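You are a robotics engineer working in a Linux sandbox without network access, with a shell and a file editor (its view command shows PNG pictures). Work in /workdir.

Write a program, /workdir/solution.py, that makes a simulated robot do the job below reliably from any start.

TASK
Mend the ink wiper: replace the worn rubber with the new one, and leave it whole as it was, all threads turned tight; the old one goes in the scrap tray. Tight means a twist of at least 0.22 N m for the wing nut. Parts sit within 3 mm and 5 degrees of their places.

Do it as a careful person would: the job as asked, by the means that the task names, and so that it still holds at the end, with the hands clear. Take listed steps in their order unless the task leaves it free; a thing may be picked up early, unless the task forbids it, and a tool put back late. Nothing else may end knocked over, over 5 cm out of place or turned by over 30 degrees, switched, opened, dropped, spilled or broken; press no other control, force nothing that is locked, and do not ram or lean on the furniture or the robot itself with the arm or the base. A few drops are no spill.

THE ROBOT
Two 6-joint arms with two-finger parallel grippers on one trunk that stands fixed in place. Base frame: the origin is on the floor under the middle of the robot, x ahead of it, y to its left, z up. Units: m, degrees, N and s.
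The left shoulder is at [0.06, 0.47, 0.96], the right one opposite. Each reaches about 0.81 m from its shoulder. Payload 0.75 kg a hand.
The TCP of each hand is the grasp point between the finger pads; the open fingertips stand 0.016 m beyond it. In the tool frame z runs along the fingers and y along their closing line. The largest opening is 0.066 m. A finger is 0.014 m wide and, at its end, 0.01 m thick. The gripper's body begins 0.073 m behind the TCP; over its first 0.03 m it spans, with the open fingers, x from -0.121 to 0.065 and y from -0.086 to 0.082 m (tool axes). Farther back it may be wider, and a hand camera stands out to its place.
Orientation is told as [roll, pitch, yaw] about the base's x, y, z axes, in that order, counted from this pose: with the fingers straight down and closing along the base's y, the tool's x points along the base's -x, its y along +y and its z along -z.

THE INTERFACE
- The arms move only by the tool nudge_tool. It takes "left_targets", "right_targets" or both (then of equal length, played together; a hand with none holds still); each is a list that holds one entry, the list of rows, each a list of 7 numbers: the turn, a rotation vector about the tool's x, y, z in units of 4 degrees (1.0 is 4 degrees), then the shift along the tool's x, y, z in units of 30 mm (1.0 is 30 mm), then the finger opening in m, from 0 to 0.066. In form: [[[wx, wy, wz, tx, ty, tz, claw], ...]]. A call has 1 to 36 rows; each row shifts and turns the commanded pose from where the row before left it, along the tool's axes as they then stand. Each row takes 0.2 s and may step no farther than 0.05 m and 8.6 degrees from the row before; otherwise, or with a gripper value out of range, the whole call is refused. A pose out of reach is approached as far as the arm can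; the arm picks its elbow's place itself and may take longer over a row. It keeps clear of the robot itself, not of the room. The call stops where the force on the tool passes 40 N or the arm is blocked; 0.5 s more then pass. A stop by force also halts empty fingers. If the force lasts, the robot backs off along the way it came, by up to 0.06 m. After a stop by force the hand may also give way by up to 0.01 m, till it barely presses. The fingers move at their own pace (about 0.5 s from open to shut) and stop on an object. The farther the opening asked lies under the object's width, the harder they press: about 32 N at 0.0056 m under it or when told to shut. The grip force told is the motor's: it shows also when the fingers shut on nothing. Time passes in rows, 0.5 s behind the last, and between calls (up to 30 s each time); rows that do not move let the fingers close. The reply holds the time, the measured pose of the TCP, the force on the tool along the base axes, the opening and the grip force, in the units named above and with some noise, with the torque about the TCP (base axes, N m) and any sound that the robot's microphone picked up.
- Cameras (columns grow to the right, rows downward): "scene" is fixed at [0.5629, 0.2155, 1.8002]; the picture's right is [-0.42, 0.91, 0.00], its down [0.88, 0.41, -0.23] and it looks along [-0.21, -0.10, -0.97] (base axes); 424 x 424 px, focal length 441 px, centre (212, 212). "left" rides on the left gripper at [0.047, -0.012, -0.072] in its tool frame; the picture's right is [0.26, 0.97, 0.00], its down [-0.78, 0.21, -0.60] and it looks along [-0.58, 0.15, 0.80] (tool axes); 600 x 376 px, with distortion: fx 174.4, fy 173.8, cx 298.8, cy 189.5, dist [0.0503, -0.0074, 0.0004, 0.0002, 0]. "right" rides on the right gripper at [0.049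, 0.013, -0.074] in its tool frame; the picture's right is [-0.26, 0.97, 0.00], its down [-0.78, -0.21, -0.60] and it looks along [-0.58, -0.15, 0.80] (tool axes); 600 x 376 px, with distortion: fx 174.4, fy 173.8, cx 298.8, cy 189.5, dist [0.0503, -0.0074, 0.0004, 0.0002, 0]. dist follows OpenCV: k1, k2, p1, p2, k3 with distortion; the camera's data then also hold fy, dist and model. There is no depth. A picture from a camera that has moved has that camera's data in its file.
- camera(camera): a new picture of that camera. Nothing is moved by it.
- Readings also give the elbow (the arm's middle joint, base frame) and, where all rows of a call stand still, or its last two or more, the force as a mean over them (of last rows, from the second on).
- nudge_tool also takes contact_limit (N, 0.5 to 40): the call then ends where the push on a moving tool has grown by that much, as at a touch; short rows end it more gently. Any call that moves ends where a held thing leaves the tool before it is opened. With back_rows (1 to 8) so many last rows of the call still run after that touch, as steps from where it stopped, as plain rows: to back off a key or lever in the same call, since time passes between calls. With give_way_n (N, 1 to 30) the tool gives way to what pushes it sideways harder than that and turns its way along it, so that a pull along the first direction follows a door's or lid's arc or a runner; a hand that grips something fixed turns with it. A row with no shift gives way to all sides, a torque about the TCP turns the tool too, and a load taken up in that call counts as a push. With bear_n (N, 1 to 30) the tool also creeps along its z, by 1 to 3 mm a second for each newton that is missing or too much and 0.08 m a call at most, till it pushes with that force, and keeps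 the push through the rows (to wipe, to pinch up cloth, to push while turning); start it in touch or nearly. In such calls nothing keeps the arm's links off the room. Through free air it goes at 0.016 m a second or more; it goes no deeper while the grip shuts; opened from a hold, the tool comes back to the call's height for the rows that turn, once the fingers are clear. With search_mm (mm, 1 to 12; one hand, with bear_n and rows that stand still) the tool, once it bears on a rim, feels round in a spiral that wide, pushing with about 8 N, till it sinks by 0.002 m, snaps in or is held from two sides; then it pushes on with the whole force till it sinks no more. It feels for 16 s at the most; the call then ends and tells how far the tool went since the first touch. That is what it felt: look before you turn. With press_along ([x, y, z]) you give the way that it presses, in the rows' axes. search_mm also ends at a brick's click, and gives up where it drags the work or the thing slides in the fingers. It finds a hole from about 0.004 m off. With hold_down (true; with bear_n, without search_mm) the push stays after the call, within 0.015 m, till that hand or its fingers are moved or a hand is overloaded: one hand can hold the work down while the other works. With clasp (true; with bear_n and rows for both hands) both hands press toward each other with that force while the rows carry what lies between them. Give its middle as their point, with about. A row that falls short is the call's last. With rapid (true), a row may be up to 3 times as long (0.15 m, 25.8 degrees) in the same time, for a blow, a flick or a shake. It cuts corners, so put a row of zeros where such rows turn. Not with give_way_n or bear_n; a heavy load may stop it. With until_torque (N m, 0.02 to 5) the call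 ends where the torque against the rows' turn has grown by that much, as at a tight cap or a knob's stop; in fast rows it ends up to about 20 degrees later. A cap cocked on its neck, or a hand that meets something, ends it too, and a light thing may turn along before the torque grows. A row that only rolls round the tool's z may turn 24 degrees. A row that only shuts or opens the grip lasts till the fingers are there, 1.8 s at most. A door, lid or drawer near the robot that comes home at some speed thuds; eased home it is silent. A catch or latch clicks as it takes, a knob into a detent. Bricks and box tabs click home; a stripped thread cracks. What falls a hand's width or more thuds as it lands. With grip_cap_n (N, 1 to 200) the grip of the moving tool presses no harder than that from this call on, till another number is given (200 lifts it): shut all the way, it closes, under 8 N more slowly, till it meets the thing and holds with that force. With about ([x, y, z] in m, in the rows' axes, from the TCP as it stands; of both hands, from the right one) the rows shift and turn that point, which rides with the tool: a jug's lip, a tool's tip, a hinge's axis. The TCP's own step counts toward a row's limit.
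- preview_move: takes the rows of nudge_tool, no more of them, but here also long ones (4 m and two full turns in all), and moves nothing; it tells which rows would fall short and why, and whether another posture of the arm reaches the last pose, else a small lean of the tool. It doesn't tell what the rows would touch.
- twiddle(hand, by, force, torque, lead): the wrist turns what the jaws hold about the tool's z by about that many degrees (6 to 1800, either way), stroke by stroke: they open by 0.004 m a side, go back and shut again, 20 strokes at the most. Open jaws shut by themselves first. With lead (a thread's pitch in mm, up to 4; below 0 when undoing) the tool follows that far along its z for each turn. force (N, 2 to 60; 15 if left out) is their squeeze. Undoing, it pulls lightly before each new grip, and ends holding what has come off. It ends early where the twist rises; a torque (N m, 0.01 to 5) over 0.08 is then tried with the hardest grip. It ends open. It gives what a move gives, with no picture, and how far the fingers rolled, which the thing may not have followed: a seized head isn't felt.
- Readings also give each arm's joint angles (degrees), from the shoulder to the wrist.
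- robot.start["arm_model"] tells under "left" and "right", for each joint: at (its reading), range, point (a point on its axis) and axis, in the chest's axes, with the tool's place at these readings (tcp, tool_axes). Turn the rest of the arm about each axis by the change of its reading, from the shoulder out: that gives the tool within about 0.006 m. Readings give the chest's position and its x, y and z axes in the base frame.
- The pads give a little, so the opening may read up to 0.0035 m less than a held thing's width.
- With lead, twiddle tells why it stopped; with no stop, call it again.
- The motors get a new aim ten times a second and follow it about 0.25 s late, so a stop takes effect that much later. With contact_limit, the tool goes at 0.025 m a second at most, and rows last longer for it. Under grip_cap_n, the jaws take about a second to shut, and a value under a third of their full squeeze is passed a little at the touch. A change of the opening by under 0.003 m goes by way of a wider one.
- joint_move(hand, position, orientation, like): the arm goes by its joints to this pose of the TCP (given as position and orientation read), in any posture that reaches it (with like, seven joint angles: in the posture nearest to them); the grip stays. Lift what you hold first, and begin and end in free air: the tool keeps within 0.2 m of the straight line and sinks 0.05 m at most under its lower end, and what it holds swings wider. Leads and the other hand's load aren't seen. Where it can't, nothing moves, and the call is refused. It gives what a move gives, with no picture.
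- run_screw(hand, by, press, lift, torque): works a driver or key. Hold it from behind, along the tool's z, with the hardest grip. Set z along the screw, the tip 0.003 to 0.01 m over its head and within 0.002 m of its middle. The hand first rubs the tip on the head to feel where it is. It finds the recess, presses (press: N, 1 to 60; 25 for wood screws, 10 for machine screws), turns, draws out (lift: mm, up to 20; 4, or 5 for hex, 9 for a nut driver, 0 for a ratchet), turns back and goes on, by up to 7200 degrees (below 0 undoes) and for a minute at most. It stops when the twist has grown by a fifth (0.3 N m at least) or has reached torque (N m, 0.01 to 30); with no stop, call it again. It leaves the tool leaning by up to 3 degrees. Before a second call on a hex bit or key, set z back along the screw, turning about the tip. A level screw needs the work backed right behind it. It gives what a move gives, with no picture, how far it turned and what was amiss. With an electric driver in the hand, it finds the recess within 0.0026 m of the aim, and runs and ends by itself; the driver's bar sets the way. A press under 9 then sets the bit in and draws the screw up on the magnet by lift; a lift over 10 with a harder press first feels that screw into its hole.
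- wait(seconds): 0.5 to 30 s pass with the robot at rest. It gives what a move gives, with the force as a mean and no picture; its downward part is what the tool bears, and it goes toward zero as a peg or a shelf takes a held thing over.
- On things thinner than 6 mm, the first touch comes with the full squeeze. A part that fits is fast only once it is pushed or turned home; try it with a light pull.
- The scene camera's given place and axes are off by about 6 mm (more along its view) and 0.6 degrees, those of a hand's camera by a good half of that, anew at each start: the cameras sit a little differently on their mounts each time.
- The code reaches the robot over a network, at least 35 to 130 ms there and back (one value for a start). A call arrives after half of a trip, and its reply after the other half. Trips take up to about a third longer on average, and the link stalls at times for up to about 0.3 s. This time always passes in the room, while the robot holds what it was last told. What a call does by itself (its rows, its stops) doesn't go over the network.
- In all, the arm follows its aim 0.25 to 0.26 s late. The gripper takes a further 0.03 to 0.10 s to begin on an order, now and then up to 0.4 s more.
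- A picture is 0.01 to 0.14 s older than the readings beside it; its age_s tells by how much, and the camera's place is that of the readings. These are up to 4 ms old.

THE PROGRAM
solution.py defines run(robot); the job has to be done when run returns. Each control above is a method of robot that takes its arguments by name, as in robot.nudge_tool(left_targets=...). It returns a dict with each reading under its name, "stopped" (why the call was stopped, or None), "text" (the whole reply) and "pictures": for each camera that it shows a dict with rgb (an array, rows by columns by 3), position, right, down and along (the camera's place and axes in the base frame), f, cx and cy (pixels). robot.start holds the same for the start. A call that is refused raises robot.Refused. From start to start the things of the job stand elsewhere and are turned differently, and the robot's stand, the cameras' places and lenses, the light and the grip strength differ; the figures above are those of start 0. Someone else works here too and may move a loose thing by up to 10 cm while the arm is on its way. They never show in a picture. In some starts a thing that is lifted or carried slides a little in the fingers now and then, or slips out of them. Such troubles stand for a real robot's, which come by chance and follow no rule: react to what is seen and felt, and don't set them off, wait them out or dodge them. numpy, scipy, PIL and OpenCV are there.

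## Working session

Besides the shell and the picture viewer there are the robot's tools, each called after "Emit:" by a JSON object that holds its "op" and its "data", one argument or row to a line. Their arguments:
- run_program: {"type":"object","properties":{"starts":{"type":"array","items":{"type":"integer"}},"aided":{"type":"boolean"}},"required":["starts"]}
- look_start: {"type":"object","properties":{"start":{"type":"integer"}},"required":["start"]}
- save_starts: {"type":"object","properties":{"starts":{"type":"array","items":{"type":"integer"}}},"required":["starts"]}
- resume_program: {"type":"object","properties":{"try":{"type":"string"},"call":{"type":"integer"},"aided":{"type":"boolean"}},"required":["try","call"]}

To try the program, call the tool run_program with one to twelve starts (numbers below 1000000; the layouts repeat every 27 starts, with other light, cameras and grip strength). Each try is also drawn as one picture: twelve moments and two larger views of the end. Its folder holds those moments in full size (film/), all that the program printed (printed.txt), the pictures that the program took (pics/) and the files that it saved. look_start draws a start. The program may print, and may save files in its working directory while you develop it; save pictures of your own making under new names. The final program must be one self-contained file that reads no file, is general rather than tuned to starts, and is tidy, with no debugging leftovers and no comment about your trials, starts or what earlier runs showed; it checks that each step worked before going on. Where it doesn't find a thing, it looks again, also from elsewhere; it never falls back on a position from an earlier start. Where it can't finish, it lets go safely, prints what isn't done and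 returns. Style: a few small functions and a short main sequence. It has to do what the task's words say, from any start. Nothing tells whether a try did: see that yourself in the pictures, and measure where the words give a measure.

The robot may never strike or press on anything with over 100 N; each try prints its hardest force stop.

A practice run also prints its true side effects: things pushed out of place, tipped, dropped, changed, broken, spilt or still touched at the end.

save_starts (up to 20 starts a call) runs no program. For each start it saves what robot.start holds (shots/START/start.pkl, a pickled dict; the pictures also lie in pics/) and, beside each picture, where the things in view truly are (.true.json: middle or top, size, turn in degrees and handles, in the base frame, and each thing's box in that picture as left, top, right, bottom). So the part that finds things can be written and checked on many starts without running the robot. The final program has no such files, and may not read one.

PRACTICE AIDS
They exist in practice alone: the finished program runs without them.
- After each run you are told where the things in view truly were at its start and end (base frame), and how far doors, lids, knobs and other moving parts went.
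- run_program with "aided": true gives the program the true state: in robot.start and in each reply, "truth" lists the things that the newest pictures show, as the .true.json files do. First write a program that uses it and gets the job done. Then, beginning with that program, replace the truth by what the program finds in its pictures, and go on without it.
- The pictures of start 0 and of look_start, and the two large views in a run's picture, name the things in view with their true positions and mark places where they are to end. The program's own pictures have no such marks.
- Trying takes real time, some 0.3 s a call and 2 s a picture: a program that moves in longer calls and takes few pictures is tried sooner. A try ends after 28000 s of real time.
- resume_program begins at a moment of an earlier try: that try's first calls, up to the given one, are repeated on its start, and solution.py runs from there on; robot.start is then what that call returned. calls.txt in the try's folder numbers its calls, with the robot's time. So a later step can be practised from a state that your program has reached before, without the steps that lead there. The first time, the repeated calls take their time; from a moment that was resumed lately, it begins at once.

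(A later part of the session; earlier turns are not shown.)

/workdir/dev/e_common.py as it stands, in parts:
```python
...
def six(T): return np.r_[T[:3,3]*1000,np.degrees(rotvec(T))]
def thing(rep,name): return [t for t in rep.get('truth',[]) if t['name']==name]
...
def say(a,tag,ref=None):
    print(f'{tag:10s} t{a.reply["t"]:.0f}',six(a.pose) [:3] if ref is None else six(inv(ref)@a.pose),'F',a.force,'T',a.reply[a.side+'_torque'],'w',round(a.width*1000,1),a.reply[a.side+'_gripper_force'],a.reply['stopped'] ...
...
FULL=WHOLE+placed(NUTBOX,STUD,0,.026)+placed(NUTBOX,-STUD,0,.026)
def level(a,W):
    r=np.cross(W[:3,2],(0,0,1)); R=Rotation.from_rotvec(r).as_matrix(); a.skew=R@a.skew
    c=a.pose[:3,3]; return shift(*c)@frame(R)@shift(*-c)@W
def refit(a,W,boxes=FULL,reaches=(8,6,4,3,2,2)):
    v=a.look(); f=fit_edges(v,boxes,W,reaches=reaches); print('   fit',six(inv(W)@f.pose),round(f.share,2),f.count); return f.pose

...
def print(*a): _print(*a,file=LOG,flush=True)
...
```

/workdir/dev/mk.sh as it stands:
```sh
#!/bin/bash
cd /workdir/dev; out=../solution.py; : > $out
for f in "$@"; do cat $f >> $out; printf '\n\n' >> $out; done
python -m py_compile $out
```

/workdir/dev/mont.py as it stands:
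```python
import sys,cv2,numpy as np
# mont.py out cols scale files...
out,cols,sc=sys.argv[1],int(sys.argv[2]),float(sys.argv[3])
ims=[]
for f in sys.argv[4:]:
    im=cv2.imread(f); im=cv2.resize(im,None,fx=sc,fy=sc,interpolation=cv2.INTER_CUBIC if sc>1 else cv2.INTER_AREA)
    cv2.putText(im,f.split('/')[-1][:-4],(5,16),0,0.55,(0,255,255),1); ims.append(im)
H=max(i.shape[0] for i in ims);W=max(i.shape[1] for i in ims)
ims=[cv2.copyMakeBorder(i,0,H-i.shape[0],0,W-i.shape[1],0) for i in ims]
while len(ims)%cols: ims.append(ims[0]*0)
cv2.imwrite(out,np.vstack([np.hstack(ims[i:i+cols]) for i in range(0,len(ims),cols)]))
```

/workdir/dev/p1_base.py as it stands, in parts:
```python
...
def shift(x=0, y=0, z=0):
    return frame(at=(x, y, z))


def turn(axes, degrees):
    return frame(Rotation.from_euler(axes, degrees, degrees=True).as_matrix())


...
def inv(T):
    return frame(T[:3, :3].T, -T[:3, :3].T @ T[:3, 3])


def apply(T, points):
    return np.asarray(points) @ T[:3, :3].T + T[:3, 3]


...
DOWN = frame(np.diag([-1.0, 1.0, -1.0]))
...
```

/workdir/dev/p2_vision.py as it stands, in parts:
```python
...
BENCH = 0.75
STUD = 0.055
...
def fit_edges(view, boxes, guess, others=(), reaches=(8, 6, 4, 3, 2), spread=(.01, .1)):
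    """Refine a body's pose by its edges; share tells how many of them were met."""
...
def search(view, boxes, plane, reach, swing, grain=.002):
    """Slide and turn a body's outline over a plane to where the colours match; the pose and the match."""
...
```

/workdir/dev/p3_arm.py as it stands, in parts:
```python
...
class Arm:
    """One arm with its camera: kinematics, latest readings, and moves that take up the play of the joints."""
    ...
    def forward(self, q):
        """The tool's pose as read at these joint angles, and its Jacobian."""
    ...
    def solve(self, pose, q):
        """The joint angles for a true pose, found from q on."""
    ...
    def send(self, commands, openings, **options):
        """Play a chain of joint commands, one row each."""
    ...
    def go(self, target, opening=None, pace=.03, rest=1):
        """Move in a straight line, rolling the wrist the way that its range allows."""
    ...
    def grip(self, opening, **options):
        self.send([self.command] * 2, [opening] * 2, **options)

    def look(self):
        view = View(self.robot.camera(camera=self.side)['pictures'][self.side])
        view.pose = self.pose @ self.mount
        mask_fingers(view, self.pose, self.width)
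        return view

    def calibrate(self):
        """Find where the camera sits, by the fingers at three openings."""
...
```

Emit:
{"op": "run_program", "data": {
  "starts": [3,14,1,10],
  "aided": true
}}

```text
start 3: the program ran to its end; ended at 47 s after 52 calls; force stops 0; side effects: none; picture: runs/013_start3/film.png
truly, at the start (base frame, m): wiper handle middle [0.406, 0.033, 0.767], turned -75.0 degrees; new rubber middle [0.418, 0.33, 0.772], turned -117.0 degrees; clamp bar middle [0.383, 0.027, 0.772], turned -75.0 degrees; wing nut middle [0.369, 0.08, 0.785], turned -75.0 degrees; wing nut middle [0.397, -0.026, 0.785], turned -75.0 degrees; worn rubber middle [0.372, 0.024, 0.764], turned -75.0 degrees; tray top [0.43, -0.169, 0.754], turned -77.0 degrees; spares board middle [0.405, 0.332, 0.759], turned -85.0 degrees; scrap tray middle [0.43, -0.169, 0.765], turned -77.0 degrees; foam offcut middle [0.635, 0.344, 0.752]; flowered cloth middle [0.643, 0.411, 0.753]; cloth scrap middle [0.526, 0.508, 0.751]; rubber band middle [0.458, -0.331, 0.751], turned -90.0 degrees
truly, at the end (base frame, m): wiper handle middle [0.391, 0.024, 0.767], turned -94.0 degrees; new rubber middle [0.418, 0.33, 0.772], turned -117.0 degrees; clamp bar middle [0.367, 0.026, 0.772], turned -94.0 degrees; wing nut middle [0.371, 0.081, 0.785], turned -104.0 degrees; wing nut middle [0.363, -0.029, 0.785], turned -94.0 degrees; worn rubber middle [0.356, 0.027, 0.764], turned -94.0 degrees; tray top [0.43, -0.169, 0.754], turned -77.0 degrees; spares board middle [0.405, 0.332, 0.759], turned -85.0 degrees; scrap tray middle [0.43, -0.169, 0.765], turned -77.0 degrees; cardboard sheet middle [0.375, -0.49, 0.752], turned -90.0 degrees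; rubber band middle [0.458, -0.331, 0.751], turned -90.0 degrees; masking tape wad middle [0.432, -0.465, 0.758], turned -115.0 degrees; rubber band middle [0.48, -0.405, 0.754], turned -90.0 degrees; rubber band middle [0.482, -0.401, 0.752], turned -90.0 degrees; rubber band middle [0.489, -0.4, 0.755], turned -90.0 degrees; bottle cap middle [0.554, -0.503, 0.89], turned -162.0 degrees

start 14: the program crashed; ended at 2 s after 1 calls; force stops 0; side effects: none; picture: runs/013_start14/film.png
truly, at the start (base frame, m): wiper handle middle [0.432, -0.008, 0.767], turned -113.0 degrees; new rubber middle [0.436, 0.32, 0.768], turned -129.0 degrees; clamp bar middle [0.41, 0.001, 0.772], turned -113.0 degrees; wing nut middle [0.431, 0.051, 0.785], turned -113.0 degrees; wing nut middle [0.389, -0.05, 0.785], turned -113.0 degrees; worn rubber middle [0.399, 0.005, 0.764], turned -113.0 degrees; tray top [0.478, -0.192, 0.754], turned -83.0 degrees; scrap tray middle [0.478, -0.192, 0.765], turned -83.0 degrees; rubber band middle [0.508, -0.381, 0.751], turned -90.0 degrees; cord offcut middle [0.561, -0.382, 0.752]; jar lid middle [0.614, -0.426, 0.813], turned -90.0 degrees; rubber band middle [0.539, -0.45, 0.755], turned -90.0 degrees; rubber band middle [0.532, -0.451, 0.752], turned -90.0 degrees; rubber band middle [0.53, -0.455, 0.754], turned -90.0 degrees; rubber band middle [0.538, -0.449, 0.751], turned -90.0 degrees; pigment jar middle [0.614, -0.426, 0.784], turned -90.0 degrees
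truly, at the end (base frame, m): wiper handle middle [0.432, -0.008, 0.767], turned -113.0 degrees; new rubber middle [0.436, 0.32, 0.768], turned -129.0 degrees; clamp bar middle [0.41, 0.001, 0.772], turned -113.0 degrees; wing nut middle [0.431, 0.051, 0.785], turned -113.0 degrees; wing nut middle [0.389, -0.05, 0.785], turned -113.0 degrees; worn rubber middle [0.399, 0.005, 0.764], turned -113.0 degrees; tray top [0.478, -0.192, 0.754], turned -83.0 degrees; rubber band middle [0.508, -0.381, 0.751], turned -90.0 degrees; cardboard sheet middle [0.425, -0.54, 0.752], turned -90.0 degrees; scrap tray middle [0.478, -0.192, 0.765], turned -83.0 degrees; rubber band middle [0.53, -0.455, 0.754], turned -90.0 degrees; rubber band middle [0.532, -0.451, 0.752], turned -90.0 degrees; rubber band middle [0.539, -0.45, 0.755], turned -90.0 degrees; rubber band middle [0.538, -0.449, 0.751], turned -90.0 degrees; cord offcut middle [0.561, -0.382, 0.752]; jar lid middle [0.614, -0.426, 0.813], turned -90.0 degrees
Traceback (most recent call last):
  File "solution.py", line 500, in run
    a.go(W@shift(0,.03,.13)@turn('z',90)@DOWN); print(a.calibrate())
    ~~~~^^^^^^^^^^^^^^^^^^^^^^^^^^^^^^^^^^^^^^
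  File "solution.py", line 434, in go
    end = self.solve(target, self.q)
  File "solution.py", line 408, in solve
    raise Trouble(f'the {self.side} arm cannot reach {pose[:3, 3].round(2)}')
<run_path>.Trouble: the left arm cannot reach [ 0.44 -0.01  0.88]

start 1: the program ran to its end; ended at 46 s after 56 calls; force stops 0; side effects: none; picture: runs/013_start1/film.png
truly, at the start (base frame, m): wiper handle middle [0.432, 0.018, 0.767], turned -35.0 degrees; new rubber middle [0.289, 0.233, 0.769], turned -122.0 degrees; clamp bar middle [0.418, -0.002, 0.772], turned -35.0 degrees; wing nut middle [0.373, 0.03, 0.785], turned -35.0 degrees; wing nut middle [0.463, -0.033, 0.785], turned -35.0 degrees; worn rubber middle [0.412, -0.011, 0.764], turned -35.0 degrees; tray top [0.351, -0.257, 0.754], turned -104.0 degrees; scrap tray middle [0.351, -0.257, 0.765], turned -104.0 degrees; spares board middle [0.333, 0.253, 0.759], turned -103.0 degrees; rubber band middle [0.408, -0.431, 0.751], turned -90.0 degrees; cord offcut middle [0.461, -0.432, 0.752]; jar lid middle [0.514, -0.476, 0.813], turned -90.0 degrees; lead connector middle [0.688, -0.289, 0.755], turned 95.0 degrees; plastic sleeve middle [0.748, -0.024, 0.84]; plastic sleeve middle [0.749, -0.024, 0.84]; sleeve block middle [0.75, -0.025, 0.837], turned -88.0 degrees
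truly, at the end (base frame, m): wiper handle middle [0.434, 0.014, 0.767], turned -35.0 degrees; new rubber middle [0.289, 0.233, 0.769], turned -122.0 degrees; clamp bar middle [0.421, -0.005, 0.772], turned -35.0 degrees; wing nut middle [0.376, 0.026, 0.785], turned -55.0 degrees; wing nut middle [0.466, -0.037, 0.785], turned -35.0 degrees; worn rubber middle [0.414, -0.015, 0.764], turned -35.0 degrees; tray top [0.351, -0.257, 0.754], turned -104.0 degrees; spares board middle [0.333, 0.253, 0.759], turned -103.0 degrees; scrap tray middle [0.351, -0.257, 0.765], turned -104.0 degrees; rubber band middle [0.408, -0.431, 0.751], turned -90.0 degrees; foam offcut middle [0.585, 0.244, 0.752]; cord offcut middle [0.461, -0.432, 0.752]; jar lid middle [0.514, -0.476, 0.813], turned -90.0 degrees; rubber band middle [0.43, -0.505, 0.754], turned -90.0 degrees; rubber band middle [0.432, -0.501, 0.752], turned -90.0 degrees; rubber band middle [0.439, -0.5, 0.755], turned -90.0 degrees

start 10: the program ran to its end; ended at 52 s after 58 calls; force stops 0; side effects: none; picture: runs/013_start10/film.png
truly, at the start (base frame, m): wiper handle middle [0.404, 0.165, 0.767], turned -93.0 degrees; new rubber middle [0.384, 0.393, 0.768], turned 83.0 degrees; clamp bar middle [0.381, 0.166, 0.772], turned -93.0 degrees; wing nut middle [0.383, 0.221, 0.785], turned -93.0 degrees; wing nut middle [0.378, 0.111, 0.785], turned -93.0 degrees; worn rubber middle [0.369, 0.167, 0.764], turned -93.0 degrees; tray top [0.465, -0.055, 0.754], turned -84.0 degrees; spares board middle [0.452, 0.407, 0.759], turned -78.0 degrees; scrap tray middle [0.465, -0.055, 0.765], turned -84.0 degrees; cloth scrap middle [0.576, 0.558, 0.751]; flowered cloth middle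 [0.693, 0.461, 0.753]; foam offcut middle [0.685, 0.394, 0.752]
truly, at the end (base frame, m): wiper handle middle [0.409, 0.16, 0.767], turned -93.0 degrees; new rubber middle [0.384, 0.393, 0.768], turned 83.0 degrees; clamp bar middle [0.386, 0.162, 0.772], turned -93.0 degrees; wing nut middle [0.389, 0.216, 0.785], turned -121.0 degrees; wing nut middle [0.383, 0.107, 0.785], turned -93.0 degrees; worn rubber middle [0.374, 0.162, 0.764], turned -93.0 degrees; tray top [0.465, -0.055, 0.754], turned -84.0 degrees; spares board middle [0.452, 0.407, 0.759], turned -78.0 degrees; scrap tray middle [0.465, -0.055, 0.765], turned -84.0 degrees; cardboard sheet middle [0.425, -0.44, 0.752], turned -90.0 degrees; masking tape wad middle [0.482, -0.415, 0.758], turned -115.0 degrees; rubber band middle [0.509, -0.281, 0.751], turned -90.0 degrees; rubber band middle [0.53, -0.355, 0.754], turned -90.0 degrees; bottle cap middle [0.604, -0.453, 0.89], turned -162.0 degrees; rubber band middle [0.532, -0.351, 0.752], turned -90.0 degrees; foam offcut middle [0.685, 0.394, 0.752]
```

```bash
cd /workdir; cat runs/013_start3/log.txt | cut -c1-150 | sed 's/nut\[[^]]*\]//g'; for s in 14 1 10; do echo $s; grep -v undo runs/013_start$s/log.txt | tail -n +4 | awk '/press/||NR%2==0' | sed 's/nut\[[^]]*\]//g' | cut -c1-130; done
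```

```text
True
   fit [-0.22  5.28  0.71  0.75  0.32  1.48] 0.95 366
   fit [ 0.17  0.89 -0.13  0.26 -0.12  0.24] 0.91 315
undo roll 1.4 lead 0.78 [ 0.22 -0.03 -0.  ] [ 2.2 -2.6 -0.3] -0.08 32.5 handle[406  32 767]y-75t0 y-74t0 y-75t0 []
undo roll 3.0 lead 1.17 [ 0.13 -0.06 -0.  ] [ 2.1 -2.7  3.1] -0.12 32.5 handle[406  32 767]y-75t0 y-73t0 y-75t0 []
undo roll 5.1 lead 1.11 [ 0.13 -0.06  0.1 ] [ 4.3 -4.1  3.9] -0.15 32.5 handle[406  32 767]y-75t0 y-71t0 y-75t0 []
undo roll 7.9 lead 0.30 [ 0.22 -0.03  0.1 ] [ 0.5 -1.9  1.2] -0.08 32.5 handle[406  32 767]y-75t0 y-68t0 y-75t0 []
undo roll 9.3 lead 0.85 [ 0.16 -0.16  0.1 ] [ 3.8 -4.3  4. ] -0.14 32.5 handle[406  32 767]y-75t0 y-66t0 y-75t0 []
undo roll 11.6 lead 0.56 [ 0.5   0.38 -0.  ] [-2.7  2.  -0.2] -0.08 32.5 handle[406  33 767]y-75t0 y-64t0 y-75t0 []
undo roll 21.6 lead 0.59 [ 0.57 -0.12 -0.2 ] [ 0.5 -1.8 -0.3] -0.05 32.5 handle[406  33 767]y-75t0 y-54t0 y-75t0 []
undo roll 31.7 lead 0.50 [ 0.57 -0.12 -0.2 ] [ 1.4 -1.7 -1.4] -0.01 32.5 handle[406  33 767]y-75t0 y-44t0 y-75t0 []
undo roll 41.5 lead 0.65 [ 0.57 -0.12 -0.3 ] [-0.5 -0.1 -0.3] 0.02 32.5 handle[406  33 767]y-75t0 y-34t0 y-75t0 []
undo roll 32.8 lead -0.58 [ 0.54 -0.03 -0.3 ] [-2.6  1.7  0.3] 0.07 32.5 handle[406  33 767]y-75t0 y-43t0 y-75t0 []
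undo roll 22.9 lead -0.68 [-0.57  0.44 -0.3 ] [ 2.6 -1.7  0.1] 0.07 32.5 handle[406  33 767]y-76t0 y-53t0 y-76t0 []
do roll 17.7 lead -0.50 [-0.57  0.44 -0.3 ] [-1.2  0.6  1. ] 0.02 32.5 handle[406  33 767]y-76t0 y-58t0 y-76t0 []
do roll 12.9 lead -0.68 [-0.57  0.44 -0.3 ] [ 1.7 -1.6  1.2] 0.06 32.5 handle[406  33 767]y-76t0 y-63t0 y-76t0 []
do roll 10.0 lead -0.79 [-0.61  0.53 -0.3 ] [ 3.8 -2.8  2.8] 0.05 32.5 handle[406  33 767]y-76t0 y-66t0 y-76t0 []
do roll 6.9 lead -0.69 [-0.61  0.53 -0.3 ] [ 2.8 -3.1  2.1] 0.06 32.5 handle[406  33 767]y-76t0 y-69t0 y-76t0 []
do roll 4.0 lead -0.85 [-0.61  0.53 -0.3 ] [ 2.4 -3.5  2.1] 0.11 32.5 handle[406  33 767]y-76t0 y-71t0 y-76t0 []
do roll 1.3 lead -1.06 [-0.61  0.53 -0.3 ] [ 1.8 -1.2  0.9] 0.09 32.5 handle[406  33 767]y-76t0 y-74t0 y-76t0 []
do roll -1.5 lead -1.33 [-0.61  0.53 -0.3 ] [ 0.7 -1.3  1. ] 0.16 32.5 handle[406  33 767]y-76t0 y-77t0 y-76t0 []
do roll -4.7 lead -1.08 [-1.15  0.56 -0.3 ] [ 2.9 -2.8  2.2] 0.14 32.5 handle[406  33 767]y-77t0 y-80t0 y-77t0 []
do roll -7.1 lead -1.74 [-1.91  1.24 -0.6 ] [-1.   1.3  0.4] 0.22 32.5 handle[406  33 767]y-78t0 y-83t0 y-78t0 []
do roll -10.7 lead -1.07 [-2.23  0.92 -0.59] [ 0.9 -1.3  0. ] 0.13 32.5 handle[403  31 767]y-81t0 y-86t0 y-81t0 []
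do roll -14.1 lead -0.68 [-1.9   0.3  -0.19] [ 2.  -1.4 -0.7] 0.05 32.5 handle[400  29 767]y-84t0 y-89t0 y-84t0 []
do roll -17.3 lead -0.47 [-2.16  0.74 -0.09] [ 2.5 -0.8  0. ] 0.07 32.5 handle[398  28 767]y-87t0 y-92t0 y-87t0 []
do roll -19.2 lead -1.56 [-2.13  0.64 -0.09] [ 2.4 -2.1  2.1] 0.16 32.5 handle[397  27 767]y-87t0 y-94t0 y-87t0 []
do roll -22.5 lead -1.30 [-2.13  0.64 -0.09] [ 2.3 -0.5  0.3] 0.17 32.5 handle[396  27 767]y-88t0 y-98t0 y-88t0 []
do roll -25.6 lead -1.22 [-2.    0.58 -0.09] [ 0.6 -0.2  0.4] 0.14 32.5 handle[394  26 767]y-91t0 y-101t0 y-91t0 []
do roll -28.7 lead -1.10 [-1.85  1.06 -0.3 ] [-0.2  0.3  0.5] 0.09 32.5 handle[390  25 767]y-94t0 y-104t0 y-94t0 []
relax roll -29.0 lead 0.25 [-2.22  0.61 -0.09] [ 1.9 -2.2  5.2] 0.02 32.5 handle[391  24 767]y-94t0 y-104t0 y-94t0 []
open roll -28.9 lead 0.21 [-2.32  1.21 -0.19] [-0.8  2.1 -1.1] 0.05 49.6 handle[391  24 767]y-94t0 y-104t0 y-94t0 []
open roll -28.9 lead 0.21 [-2.38  1.08 -0.19] [-1.5  1.8 -0.3] 0.03 49.6 handle[391  24 767]y-94t0 y-104t0 y-94t0 []
14
1
press roll 22.1 lead -0.19 [ 0.38 -0.17 -0.  ] [-3.8  3.9  2.6] 0.03 32.6 handle[432  17 767]y-35t0 y-13t0 y-35t0 []
press roll 22.2 lead -0.21 [ 0.52 -0.79 -0.  ] [-3.5  4.   6.6] 0.0 32.6 handle[432  17 767]y-35t0 y-13t0 y-35t0 []
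press roll 22.0 lead -0.04 [ 0.89 -1.46 -0.01] [-3.4  4.4  8.7] 0.07 32.6 handle[432  16 767]y-35t0 y-13t0 y-35t0 []
press roll 22.1 lead -0.07 [ 1.17 -2.57  0.29] [-2.8  4.5 10.6] 0.02 32.6 handle[433  15 767]y-35t0 y-13t0 y-35t0 []
do roll 12.9 lead -0.86 [ 1.37 -3.11  0.29] [-2.8  2.7 10.9] 0.09 32.6 handle[433  15 767]y-35t0 y-22t0 y-35t0 []
do roll 6.5 lead -0.46 [ 1.41 -3.39  0.29] [-3.4  4.7 10.3] 0.12 32.6 handle[434  15 767]y-35t0 y-28t0 y-35t0 []
do roll 1.0 lead -0.97 [ 1.42 -3.53  0.29] [-3.7  3.2 11. ] 0.18 32.6 handle[434  14 767]y-35t0 y-34t0 y-35t0 []
do roll -4.8 lead -1.15 [ 1.38 -3.75  0.39] [-6.   7.4 10. ] 0.19 32.6 handle[434  14 767]y-35t0 y-39t0 y-35t0 []
do roll -10.4 lead -1.58 [ 1.49 -4.09  0.59] [-3.   4.7 13.7] 0.27 32.6 handle[434  14 767]y-35t0 y-45t0 y-35t0 []
do roll -15.9 lead -2.14 [ 1.65 -4.22  0.89] [-1.4  1.4 11. ] 0.32 32.6 handle[434  14 767]y-35t0 y-49t0 y-35t0 []
do roll -21.7 lead -2.24 [ 1.59 -4.3   0.99] [-2.4  2.4  9. ] 0.31 32.6 handle[434  14 767]y-35t0 y-54t0 y-35t0 []
do roll -27.8 lead -2.16 [ 1.49 -4.59  1.69] [ 1.9 -3.1 10.4] 0.34 32.2 handle[434  14 767]y-35t0 y-55t0 y-35t0 []
open roll -27.9 lead 0.09 [ 0.96 -4.94  1.29] [-1.2  1.8  1.1] -0.02 50.4 handle[434  14 767]y-35t0 y-55t0 y-35t0 []
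10
press roll 22.5 lead -0.51 [-0.72 -0.37 -0.1 ] [-1.5  2.1  3.7] 0.03 32.3 handle[406 164 767]y-91t0 y-70t0 y-91t0 []
press roll 22.5 lead -0.50 [-0.92 -0.46 -0.  ] [-4.7  3.7  9.9] 0.05 32.3 handle[406 164 767]y-91t0 y-70t0 y-91t0 []
press roll 22.3 lead -0.30 [-1.95 -1.12 -0.  ] [-6.   4.  15.9] 0.06 32.3 handle[407 163 767]y-92t0 y-71t0 y-92t0 []
press roll 22.2 lead -0.15 [-2.46 -1.4   0.1 ] [-7.9  5.7 20.5] 0.03 32.3 handle[408 163 767]y-92t0 y-71t0 y-92t0 []
press roll 22.2 lead -0.12 [-3.26 -1.36  2.3 ] [-7.6  6.6 22.8] 0.0 32.6 handle[408 162 767]y-92t0 y-71t0 y-92t0 []
press roll 22.1 lead -0.07 [-3.76 -1.13  4.39] [-7.2  6.5 22.3] 0.08 32.6 handle[408 162 767]y-92t0 y-71t0 y-92t0 []
do roll 15.4 lead -3.38 [-5.72 -2.45  4.99] [-6.7  4.1 19.6] 0.4 32.4 handle[409 161 767]y-93t0 y-77t0 y-93t0 []
do roll 8.8 lead -2.74 [-5.93 -2.74  4.99] [-2.6  2.3 18.5] 0.36 32.4 handle[409 161 767]y-93t0 y-84t0 y-93t0 []
do roll 3.1 lead -3.03 [-6.24 -3.03  4.89] [-4.   2.1 17.7] 0.35 32.4 handle[409 161 767]y-93t0 y-89t0 y-93t0 []
do roll -2.9 lead -3.01 [-6.35 -3.23  4.89] [-3.5  1.9 18.6] 0.4 32.4 handle[409 160 767]y-93t0 y-95t0 y-93t0 []
do roll -9.1 lead -2.84 [-6.06 -3.54  4.9 ] [-4.   2.6 18.3] 0.37 32.4 handle[409 160 767]y-93t0 y-101t0 y-93t0 []
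do roll -14.9 lead -3.10 [-6.18 -3.83  5.1 ] [-2.4  1.2 18.8] 0.38 32.4 handle[409 160 767]y-93t0 y-107t0 y-93t0 []
do roll -20.9 lead -3.09 [-6.18 -3.93  5.1 ] [-2.5  1.3 18. ] 0.38 32.4 handle[409 160 767]y-93t0 y-113t0 y-93t0 []
do roll -28.5 lead -1.42 [-6.19 -4.13  5.4 ] [-2.8  1.5 17.7] 0.12 32.4 handle[409 160 767]y-93t0 y-120t0 y-93t0 []
open roll -28.9 lead 0.37 [-6.11 -4.54  5.1 ] [-3.7  2.8  0. ] 0.07 50.4 handle[409 160 767]y-93t0 y-121t0 y-93t0 []
```

```bash
cd /workdir/dev; cat > e12.py <<'EOF'
def run(robot):
    a=Arm(robot,'left'); b=Arm(robot,'right')
    b.go(shift(.3,-.35,1.0)@DOWN)
    t=thing(robot.start,'clamp bar')[0]; W=shift(*t['centre'][:2],BENCH)@turn('z',t['yaw'])
    tip,force={-75:(.003,12),-113:(.0095,25),-35:(.0095,15)}.get(t['yaw'],(.004,14))
    a.go(W@shift(-.05,.02,.13)@turn('z',90)@DOWN); print(a.calibrate(),tip,force)
    v=a.look(); W,m=search(v,FULL,W,.04,8); W=fit_edges(v,FULL,W,reaches=(8,8,6,4,3,2,2)).pose; W=level(a,W)
    G=shift(-STUD,0,.026+tip+.016)@turn('z',180)@DOWN
    a.go(W@shift(z=.04)@G,.03); W=level(a,refit(a,W))
    for h in np.arange(.03,-.001,-.005):
        a.go(W@shift(z=h+.001)@G,rest=0)
        if abs(h-.01)<1e-4: W=refit(a,W)
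    say(a,'at',W@G)
    a.send([a.q],[.03]); a.grip(0); P=a.pose; r0=a.q[5]; a.look()
    def out(tag): print(tag,f'roll {np.degrees(a.q[5]-r0):.1f} lead {np.degrees(a.command[5]-a.q[5]):.2f}',six(inv(P)@a.pose)[:3].round(1),a.force[2],a.reply['left_torque'][2],round(a.width*1000,1),[t['yaw'] for t in a.reply['truth'] if t['name'] in ('wiper handle','wing nut')][:2],*[l for l in a.reply['text'].split('\n') if not l.startswith(('left','right','chest','t:','truth'))])
    down=np.linalg.solve(a.forward(a.q)[1],[0,0,-1,0,0,0])
    for k in range(12):
        a.send([a.command+down*.003],[0]); out('press')
        if a.force[2]>force: break
    for d in [-4]*28:
        a.send([a.command+np.radians([0,0,0,0,0,d*k/2]) for k in (1,2)],[0]*2); out('do')
    a.look()
    for d in [4]*6:
        a.send([a.command+np.radians([0,0,0,0,0,d*k/2]) for k in (1,2)],[0]*2); out('undo')
    a.send([a.q],[0]); out('relax'); a.grip(.05); out('open')
EOF
./mk.sh p1_base.py p2_vision.py p2b_fingers.py p3_arm.py e_common.py e12.py
```

```text
(no output)
```

Emit:
{"op": "run_program", "data": {
  "starts": [3,14,1],
  "aided": true
}}

```text
start 3: the program ran to its end; ended at 64 s after 63 calls; force stops 0; side effects: sq bar is still touched; picture: runs/014_start3/film.png
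truly, at the start (base frame, m): wiper handle middle [0.406, 0.033, 0.767], turned -75.0 degrees; new rubber middle [0.418, 0.33, 0.772], turned -117.0 degrees; clamp bar middle [0.383, 0.027, 0.772], turned -75.0 degrees; wing nut middle [0.369, 0.08, 0.785], turned -75.0 degrees; wing nut middle [0.397, -0.026, 0.785], turned -75.0 degrees; worn rubber middle [0.372, 0.024, 0.764], turned -75.0 degrees; tray top [0.43, -0.169, 0.754], turned -77.0 degrees; spares board middle [0.405, 0.332, 0.759], turned -85.0 degrees; scrap tray middle [0.43, -0.169, 0.765], turned -77.0 degrees; foam offcut middle [0.635, 0.344, 0.752]; flowered cloth middle [0.643, 0.411, 0.753]; cloth scrap middle [0.526, 0.508, 0.751]; rubber band middle [0.458, -0.331, 0.751], turned -90.0 degrees
truly, at the end (base frame, m): wiper handle middle [0.361, 0.025, 0.767], turned -117.0 degrees; new rubber middle [0.418, 0.33, 0.772], turned -117.0 degrees; clamp bar middle [0.34, 0.035, 0.772], turned -117.0 degrees; wing nut middle [0.365, 0.084, 0.785], turned -143.0 degrees; wing nut middle [0.315, -0.014, 0.785], turned -117.0 degrees; worn rubber middle [0.329, 0.041, 0.764], turned -117.0 degrees; tray top [0.43, -0.169, 0.754], turned -77.0 degrees; scrap tray middle [0.43, -0.169, 0.765], turned -77.0 degrees; spares board middle [0.405, 0.332, 0.759], turned -85.0 degrees; cardboard sheet middle [0.375, -0.49, 0.752], turned -90.0 degrees; rubber band middle [0.458, -0.331, 0.751], turned -90.0 degrees; masking tape wad middle [0.432, -0.465, 0.758], turned -115.0 degrees; rubber band middle [0.48, -0.405, 0.754], turned -90.0 degrees; rubber band middle [0.482, -0.401, 0.752], turned -90.0 degrees; bottle cap middle [0.554, -0.503, 0.89], turned -162.0 degrees; rubber band middle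 [0.489, -0.4, 0.755], turned -90.0 degrees

start 14: the program ran to its end; ended at 65 s after 69 calls; force stops 0; side effects: none; picture: runs/014_start14/film.png
truly, at the start (base frame, m): wiper handle middle [0.432, -0.008, 0.767], turned -113.0 degrees; new rubber middle [0.436, 0.32, 0.768], turned -129.0 degrees; clamp bar middle [0.41, 0.001, 0.772], turned -113.0 degrees; wing nut middle [0.431, 0.051, 0.785], turned -113.0 degrees; wing nut middle [0.389, -0.05, 0.785], turned -113.0 degrees; worn rubber middle [0.399, 0.005, 0.764], turned -113.0 degrees; tray top [0.478, -0.192, 0.754], turned -83.0 degrees; scrap tray middle [0.478, -0.192, 0.765], turned -83.0 degrees; rubber band middle [0.508, -0.381, 0.751], turned -90.0 degrees; cord offcut middle [0.561, -0.382, 0.752]; jar lid middle [0.614, -0.426, 0.813], turned -90.0 degrees; rubber band middle [0.539, -0.45, 0.755], turned -90.0 degrees; rubber band middle [0.532, -0.451, 0.752], turned -90.0 degrees; rubber band middle [0.53, -0.455, 0.754], turned -90.0 degrees; rubber band middle [0.538, -0.449, 0.751], turned -90.0 degrees; pigment jar middle [0.614, -0.426, 0.784], turned -90.0 degrees
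truly, at the end (base frame, m): wiper handle middle [0.407, -0.006, 0.767], turned -146.0 degrees; new rubber middle [0.436, 0.32, 0.768], turned -129.0 degrees; clamp bar middle [0.393, 0.013, 0.772], turned -146.0 degrees; wing nut middle [0.439, 0.044, 0.785], turned 161.0 degrees; wing nut middle [0.348, -0.018, 0.785], turned -146.0 degrees; worn rubber middle [0.387, 0.023, 0.764], turned -146.0 degrees; tray top [0.478, -0.192, 0.754], turned -83.0 degrees; scrap tray middle [0.478, -0.192, 0.765], turned -83.0 degrees; spares board middle [0.436, 0.301, 0.759], turned -84.0 degrees; rubber band middle [0.508, -0.381, 0.751], turned -90.0 degrees; cardboard sheet middle [0.425, -0.54, 0.752], turned -90.0 degrees; masking tape wad middle [0.482, -0.515, 0.758], turned -115.0 degrees; rubber band middle [0.53, -0.455, 0.754], turned -90.0 degrees; foam offcut middle [0.685, 0.294, 0.752]; rubber band middle [0.532, -0.451, 0.752], turned -90.0 degrees; rubber band middle [0.539, -0.45, 0.755], turned -90.0 degrees

start 1: the program crashed; ended at 65 s after 65 calls; force stops 0; side effects: sq bar is still touched; sq nut0 is still touched; picture: runs/014_start1/film.png
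truly, at the start (base frame, m): wiper handle middle [0.432, 0.018, 0.767], turned -35.0 degrees; new rubber middle [0.289, 0.233, 0.769], turned -122.0 degrees; clamp bar middle [0.418, -0.002, 0.772], turned -35.0 degrees; wing nut middle [0.373, 0.03, 0.785], turned -35.0 degrees; wing nut middle [0.463, -0.033, 0.785], turned -35.0 degrees; worn rubber middle [0.412, -0.011, 0.764], turned -35.0 degrees; tray top [0.351, -0.257, 0.754], turned -104.0 degrees; scrap tray middle [0.351, -0.257, 0.765], turned -104.0 degrees; spares board middle [0.333, 0.253, 0.759], turned -103.0 degrees; rubber band middle [0.408, -0.431, 0.751], turned -90.0 degrees; cord offcut middle [0.461, -0.432, 0.752]; jar lid middle [0.514, -0.476, 0.813], turned -90.0 degrees; lead connector middle [0.688, -0.289, 0.755], turned 95.0 degrees; plastic sleeve middle [0.748, -0.024, 0.84]; plastic sleeve middle [0.749, -0.024, 0.84]; sleeve block middle [0.75, -0.025, 0.837], turned -88.0 degrees
truly, at the end (base frame, m): wiper handle middle [0.405, 0.006, 0.778], turned -43.0 degrees; new rubber middle [0.289, 0.233, 0.769], turned -122.0 degrees; clamp bar middle [0.389, -0.011, 0.775], turned -43.0 degrees; wing nut middle [0.346, 0.024, 0.788], turned -32.0 degrees; wing nut middle [0.426, -0.052, 0.788], turned -43.0 degrees; worn rubber middle [0.383, -0.017, 0.764], turned -43.0 degrees; tray top [0.351, -0.257, 0.754], turned -104.0 degrees; spares board middle [0.333, 0.253, 0.759], turned -103.0 degrees; scrap tray middle [0.351, -0.257, 0.765], turned -104.0 degrees; rubber band middle [0.408, -0.431, 0.751], turned -90.0 degrees; cord offcut middle [0.461, -0.432, 0.752]; jar lid middle [0.514, -0.476, 0.813], turned -90.0 degrees; rubber band middle [0.43, -0.505, 0.754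], turned -90.0 degrees; rubber band middle [0.432, -0.501, 0.752], turned -90.0 degrees; rubber band middle [0.439, -0.5, 0.755], turned -90.0 degrees; rubber band middle [0.438, -0.499, 0.751], turned -90.0 degrees
Traceback (most recent call last):
  File "solution.py", line 519, in run
    a.send([a.q],[0]); out('relax'); a.grip(.05); out('open')
    ~~~~~~^^^^^^^^^^^
  File "solution.py", line 427, in send
    self.note(self.robot.nudge_tool(**{self.side + '_targets': [rows[first:first + 36]]}, **options))
              ~~~~~~~~~~~~~~~~~~~~~^^^^^^^^^^^^^^^^^^^^^^^^^^^^^^^^^^^^^^^^^^^^^^^^^^^^^^^^^^^^^^^^^
Refused: row 1 steps farther than a row can; nothing moved
```

```bash
cd /workdir; for s in 3 14 1; do echo $s; grep -v fit runs/014_start$s/log.txt | awk '!/^do/||NR%2==0' | cut -c1-130; done
```

```text
3
True 0.003 12
at         t21 [ 0.16 -1.19  0.4   0.09 -0.1  -0.05] F [-2.2  1.6  0.9] T [0.09, 0.03, -0.07] w 29.7 0.0 
press roll -0.0 lead -0.04 [-0.  0.  0.] 3.7 -0.03 13.7 [-76.0, -76.0]
press roll -0.1 lead -0.01 [ 1.1 -0.7  0. ] 7.6 -0.03 13.7 [-76.0, -76.0]
press roll -0.1 lead -0.02 [ 1.4 -0.8  0. ] 11.2 -0.03 13.7 [-76.0, -76.0]
press roll -0.2 lead -0.02 [ 2.6 -1.2  0. ] 13.8 -0.05 13.7 [-76.0, -76.0]
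do roll -7.3 lead -0.89 [ 3.6 -1.4  0.8] 11.4 0.07 13.6 [-76.0, -76.0]
do roll -15.8 lead -0.42 [ 4.1 -1.2  1.2] 8.4 0.04 13.5 [-76.0, -76.0]
do roll -23.3 lead -0.92 [ 4.3 -1.   1.6] 9.6 0.12 13.3 [-76.0, -76.0]
do roll -30.6 lead -1.62 [ 4.4 -0.9  1.7] 9.0 0.16 13.3 [-76.0, -81.0]
do roll -38.6 lead -1.62 [ 4.5 -0.8  1.7] 9.7 0.21 13.4 [-76.0, -87.0]
do roll -46.1 lead -2.04 [ 4.6 -0.9  1.8] 12.4 0.32 13.1 [-76.0, -93.0]
do roll -54.1 lead -2.10 [ 4.6 -1.3  1.8] 9.3 0.32 14.0 [-77.0, -96.0]
do roll -61.7 lead -2.49 [5.6 1.  2. ] 11.8 0.3 14.1 [-82.0, -102.0]
do roll -70.1 lead -2.04 [6.4 3.6 2. ] 10.5 0.25 14.1 [-90.0, -111.0]
do roll -78.0 lead -2.23 [7.1 4.3 1.9] 11.5 0.26 13.9 [-97.0, -119.0]
do roll -86.3 lead -1.89 [7.1 5.4 2. ] 11.2 0.3 13.9 [-104.0, -127.0]
do roll -93.2 lead -2.95 [7.5 5.4 2. ] 10.6 0.43 14.0 [-109.0, -133.0]
do roll -101.7 lead -2.47 [7.7 6.1 2. ] 11.0 0.34 13.9 [-117.0, -142.0]
do roll -109.5 lead -2.65 [7.6 6.2 2. ] 11.2 0.28 13.9 [-124.0, -150.0]
undo roll -108.2 lead 0.06 [7.6 6.1 2.1] 7.8 0.04 13.7 [-124.0, -150.0]
undo roll -105.1 lead 0.88 [7.6 5.8 2.2] 9.0 -0.08 13.5 [-124.0, -150.0]
undo roll -100.8 lead 0.66 [7.6 5.8 2.3] 6.9 -0.06 12.9 [-124.0, -150.0]
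undo roll -97.2 lead 1.07 [7.5 5.4 2.4] 7.9 -0.12 12.8 [-124.0, -150.0]
undo roll -93.7 lead 1.51 [7.9 4.2 2.5] 7.9 -0.19 12.9 [-122.0, -148.0]
undo roll -89.8 lead 1.57 [7.6 2.6 2.5] 6.2 -0.22 12.9 [-119.0, -144.0]
relax roll -89.6 lead -0.11 [7.5 2.7 2.4] 1.4 -0.01 12.9 [-119.0, -144.0]
open roll -89.8 lead 0.04 [9.9 4.5 1.5] 1.9 -0.05 49.8 [-117.0, -143.0]
14
True 0.0095 25
at         t20 [ 0.46  0.37  0.83  0.04 -0.1  -0.4 ] F [ 0.6 -1.   2.5] T [0.11, 0.17, 0.05] w 30.1 0.0 
press roll -0.1 lead -0.02 [ 0.1 -0.1  0.1] 8.4 -0.01 3.0 [-113.0, -113.0]
press roll 0.0 lead -0.07 [ 0.3 -0.5  0.1] 10.7 0.02 3.0 [-113.0, -113.0]
press roll 0.0 lead -0.04 [ 0.7 -1.5  0.2] 9.8 -0.02 3.0 [-113.0, -113.0]
press roll 0.0 lead -0.01 [ 0.7 -1.5  0.2] 11.2 -0.04 3.0 [-113.0, -113.0]
press roll -0.1 lead 0.14 [ 1.  -2.   0.2] 13.3 -0.02 3.0 [-113.0, -113.0]
press roll -0.1 lead 0.15 [ 1.4 -2.6  0.3] 18.1 0.01 3.0 [-113.0, -113.0]
press roll -0.1 lead 0.17 [ 1.7 -3.1  0.3] 19.0 -0.01 3.0 [-113.0, -113.0]
press roll -0.1 lead 0.17 [ 1.9 -3.3  0.3] 22.8 -0.01 3.0 [-113.0, -113.0]
press roll -0.1 lead 0.25 [ 2.4 -4.9  0.1] 22.9 0.01 3.0 [-113.0, -113.0]
press roll -0.1 lead 0.24 [ 2.7 -5.8  0.2] 25.5 0.0 3.0 [-113.0, -113.0]
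do roll -6.3 lead -1.48 [ 3.5 -7.7  0.4] 26.5 0.27 3.0 [-114.0, -118.0]
do roll -13.7 lead -2.10 [ 3.6 -7.9  0.4] 25.7 0.33 3.0 [-114.0, -125.0]
do roll -21.2 lead -2.66 [ 3.7 -8.   0.4] 22.3 0.34 3.1 [-114.0, -132.0]
do roll -28.7 lead -3.15 [ 3.9 -8.4  0.5] 26.3 0.5 3.1 [-114.0, -139.0]
do roll -36.0 lead -3.85 [ 4.  -8.5  0.5] 25.6 0.64 3.2 [-114.0, -146.0]
do roll -43.6 lead -4.27 [ 4.  -8.6  0.4] 20.9 0.69 3.5 [-115.0, -152.0]
do roll -50.9 lead -4.89 [ 4.2 -8.7  0.5] 22.1 0.73 4.0 [-115.0, -157.0]
do roll -59.0 lead -4.87 [ 4.3 -8.6  0.5] 21.6 0.75 4.8 [-116.0, -162.0]
do roll -67.4 lead -4.42 [ 4.7 -7.6  0.2] 21.5 0.66 5.6 [-121.0, -168.0]
do roll -75.1 lead -4.70 [ 4.8 -7.5  0.3] 26.3 0.74 6.0 [-125.0, -173.0]
do roll -83.7 lead -4.13 [ 4.8 -7.5  0.2] 23.4 0.61 6.7 [-131.0, -180.0]
do roll -91.1 lead -4.71 [ 4.8 -7.5  0.3] 24.0 0.76 8.2 [-133.0, 177.0]
do roll -99.3 lead -4.50 [ 4.2 -7.5  0.4] 23.4 0.71 8.5 [-138.0, 171.0]
do roll -106.9 lead -4.90 [ 3.9 -8.6  0.6] 23.2 0.82 8.2 [-146.0, 163.0]
undo roll -106.3 lead -1.55 [ 3.8 -8.7  0.6] 22.5 0.47 8.2 [-146.0, 162.0]
undo roll -102.5 lead -1.36 [ 3.8 -9.   0.5] 21.1 0.36 6.8 [-146.0, 162.0]
undo roll -98.5 lead -1.29 [ 3.8 -9.   0.6] 21.3 0.36 5.6 [-146.0, 162.0]
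undo roll -94.3 lead -1.55 [ 3.8 -9.3  0.6] 22.5 0.35 4.6 [-146.0, 161.0]
undo roll -90.7 lead -1.09 [ 3.8 -9.4  0.6] 23.1 0.32 3.7 [-146.0, 161.0]
undo roll -87.8 lead -0.01 [ 3.9 -9.6  0.6] 23.8 0.15 3.0 [-146.0, 161.0]
relax roll -87.3 lead -0.57 [ 3.9 -9.3  0.4] 4.0 0.06 3.0 [-146.0, 161.0]
open roll -87.5 lead -0.31 [ 6.3 -7.8  0.3] -0.2 0.01 50.2 [-146.0, 161.0]
1
True 0.0095 15
at         t25 [-1.15 -0.8   1.43  0.13 -0.25 -0.15] F [ 0.1 -1.2  2.5] T [0.11, 0.08, 0.02] w 30.3 0.0 
press roll 0.0 lead 0.37 [0. 0. 0.] 2.9 0.05 13.7 [-35.0, -35.0]
press roll -0.2 lead 0.54 [ 0.1  0.  -0. ] 4.6 0.02 13.7 [-35.0, -35.0]
press roll -0.1 lead 0.45 [1.  0.2 0.1] 8.3 0.07 13.7 [-35.0, -35.0]
press roll 0.0 lead 0.39 [1.8 0.7 0.1] 10.9 0.01 13.7 [-35.0, -35.0]
press roll -0.2 lead 0.62 [3.2 0.8 0.2] 11.9 0.06 13.7 [-35.0, -35.0]
press roll -0.1 lead 0.57 [3.7 1.1 0.2] 17.7 0.02 13.7 [-35.0, -35.0]
do roll -7.1 lead -0.44 [4.2 0.9 1. ] 12.9 0.06 13.7 [-35.0, -35.0]
do roll -14.0 lead -1.52 [4.7 0.9 1.4] 12.9 0.06 13.0 [-35.0, -35.0]
do roll -14.4 lead -9.18 [4.8 1.9 1.5] 15.2 0.02 12.8 [-35.0, -35.0]
do roll -14.3 lead -17.27 [4.9 2.6 1.3] 13.8 -0.01 12.8 [-35.0, -35.0]
do roll -14.1 lead -25.47 [4.6 3.6 1.2] 10.3 0.04 13.4 [-35.0, -35.0]
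do roll -13.9 lead -33.65 [4.1 4.7 1.2] 9.8 0.04 13.5 [-35.0, -35.0]
do roll -13.3 lead -42.26 [3.3 6.1 0.9] 11.8 0.1 13.7 [-35.0, -35.0]
do roll -13.1 lead -50.49 [1.3 9.  0.4] 12.3 0.24 13.6 [-35.0, -35.0]
do roll -12.8 lead -58.71 [-1.  12.8 -0.7] 15.3 0.09 13.6 [-36.0, -37.0]
do roll -12.9 lead -66.63 [-5.7 17.  -1.2] 16.3 0.22 13.3 [-37.0, -38.0]
do roll -13.0 lead -74.54 [-7.8 20.2 -1.5] 18.2 0.32 13.3 [-37.0, -39.0]
do roll -13.1 lead -82.46 [-11.4  23.7  -1.7] 19.2 0.26 13.3 [-39.0, -42.0]
do roll -13.3 lead -90.26 [-14.6  27.2  -2.1] 20.5 0.32 13.1 [-41.0, -45.0]
do roll -13.4 lead -98.16 [-17.9  30.7  -2. ] 22.1 0.26 13.1 [-44.0, -49.0]
undo roll -11.1 lead -96.41 [-18.6  31.7  -2.1] 22.9 -0.1 13.0 [-44.0, -49.0]
undo roll -6.3 lead -97.28 [-19.3  31.9  -1.6] 24.1 -0.01 13.0 [-44.0, -46.0]
undo roll -2.5 lead -97.00 [-19.7  31.7  -1.5] 21.6 -0.17 13.0 [-44.0, -43.0]
undo roll 1.4 lead -96.96 [-20.2  31.4  -1.6] 21.4 -0.19 13.0 [-44.0, -40.0]
undo roll 5.4 lead -96.96 [-20.5  31.   -1.4] 21.1 -0.23 13.0 [-43.0, -36.0]
undo roll 9.9 lead -97.46 [-20.4  30.7  -1.2] 22.9 -0.12 13.0 [-43.0, -32.0]
```

```bash
cd /workdir/dev; cat > an15.py <<'EOF'
exec(open('dbg.py').read())
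S={'L':np.array([.06,.47]),'R':np.array([.06,-.47])}
LAY={}
for s in range(27):
    T={}
    for f in glob.glob(f'../shots/{s}/pics/*.true.json'):
        for t in json.load(open(f))['things']: T[t['name']]=t
    b=T['clamp bar']; W=shift(*b['centre'][:2],.75)@turn('z',b['yaw']); LAY[s]=T
    n=apply(W,[[-STUD,0,0],[0,0,0],[STUD,0,0]])[:,:2]; d=lambda p,k:np.round(np.linalg.norm(np.array(p)[...,:2]-S[k],axis=-1)*1000).astype(int)
    def rel(k): 
        t=T.get(k); return (np.round(np.array(t['centre'][:2])*100).astype(int),int(t['yaw'])) if t else None
    print(f'{s:2d}',rel('clamp bar'),'L',d(n,'L'),'R',d(n,'R'),'tray',rel('scrap tray'),d(T['scrap tray']['centre'],'L'),'new',rel('new rubber'),T['new rubber']['tilt'],d(T['new rubber']['centre'],'R'),'brd',rel('spares board'))
pickle.dump(LAY,open('lay.pkl','wb'))
EOF
python an15.py | sed 's/array//g; s/[()]//g; s/,//g'; python mont.py a.png 6 0.55 $(for s in 0 2 5 7 8 9 11 12 15 17 19 21 22 23 24 25 26 13; do echo ../shots/$s/pics/*scene.png; done)
```

```text
 0 [47  5] -92 L [550 587 626] R [706 661 617] tray [ 47 -15] -83 741 new [42 43] -156 8 967 brd [42 37] -93
 1 [42  0] -35 L [540 592 645] R [589 589 594] tray [ 35 -26] -104 783 new [29 23] -122 4 739 brd [33 25] -103
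 2 [46  2] -114 L [581 601 625] R [691 638 585] tray [ 48 -18] -81 776 new [53 16] 179 13 788 brd [43 28] -89
 3 [38  3] -75 L [497 548 600] R [631 593 557] tray [ 43 -17] -77 738 new [42 33] -117 0 876 brd [40 33] -85
 4 [38  3] -75 L [499 549 601] R [632 594 559] tray [ 44 -18] -82 756 new [47 24] -48 0 820 brd [45 33] -104
 5 [55 13] -88 L [560 591 626] R [815 773 732] tray [ 52 -12] -95 745 new [44 17] 103 0 744 brd [49 40] -93
 6 [43  3] -86 L [534 578 623] R [663 620 580] tray [ 41 -23] -113 781 new [46 26] 143 0 833 brd [38 28] -73
 7 [48  8] -103 L [548 573 602] R [742 692 642] tray [59 -9] -89 774 new [51 34] 22 6 927 brd [55 38] -107
 8 [42 -6] -48 L [582 637 691] R [555 546 542] tray [ 34 -27] -93 792 new [37 30] 89 0 825 brd [34 22] -85
 9 [50  7] -130 L [597 597 601] R [753 698 643] tray [ 58 -17] -104 823 new [59 28] 166 15 919 brd [55 33] -87
10 [38 17] -93 L [409 442 480] R [763 712 662] tray [46 -6] -84 663 new [38 39] 83 12 922 brd [45 41] -78
11 [50 10] -110 L [560 577 599] R [768 716 663] tray [ 52 -16] -77 785 new [48 33] -179 0 899 brd [49 35] -104
12 [42 -6] -43 L [591 644 698] R [547 543 544] tray [ 42 -33] -81 874 new [29 12] 91 24 629 brd [37 22] -93
13 [44  7] -77 L [502 548 596] R [700 662 626] tray [ 54 -13] -105 767 new [54 39] -16 0 982 brd [47 37] -101
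14 [41  0] -113 L [560 585 615] R [640 587 534] tray [ 48 -19] -83 783 new [44 32] -129 4 875 brd None
15 [45 -7] -106 L [636 668 704] R [610 561 514] tray [ 43 -28] -107 836 new [41 22] -121 4 774 brd [36 22] -94
16 [41  2] -43 L [513 567 622] R [611 601 596] tray [ 41 -18] -106 736 new [34 28] 94 5 803 brd [38 31] -97
17 [47 10] -65 L [507 557 608] R [730 702 677] tray [ 47 -15] -73 738 new [45 45] -152 13 997 brd [45 36] -96
18 [ 40 -11] -103 L [638 676 717] R [543 495 449] tray [ 40 -33] -73 866 new [37 15] -117 5 694 brd [40 18] -96
19 [44  9] -130 L [531 533 541] R [732 678 623] tray [ 40 -18] -79 735 new [40 39] 158 6 926 brd [39 34] -82
20 [41  8] -90 L [484 524 566] R [698 651 605] tray [ 40 -18] -91 729 new [33 32] -91 5 835 brd [36 36] -96
21 [48 -6] -104 L [645 677 712] R [640 593 547] tray [ 46 -30] -73 866 new [42 22] -117 4 785 brd [44 20] -83
22 [44  3] -71 L [530 580 632] R [664 632 603] tray [ 48 -22] -115 808 new [51 27] 92 15 865 brd [44 28] -98
23 [ 42 -12] -42 L [637 689 742] R [499 499 506] tray [ 45 -33] -86 890 new [46 16] -86 4 749 brd [44 20] -101
24 [46  7] -87 L [527 566 608] R [714 671 630] tray [ 41 -18] -105 741 new [42 31] 120 4 856 brd [39 31] -105
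25 [52 11] -71 L [540 586 632] R [771 740 712] tray [ 46 -12] -94 720 new [39 35] 139 8 882 brd [43 40] -97
26 [ 48 -12] -120 L [710 731 756] R [599 547 496] tray [ 43 -32] -97 872 new [40  9] -105 0 655 brd [37 16] -85
```

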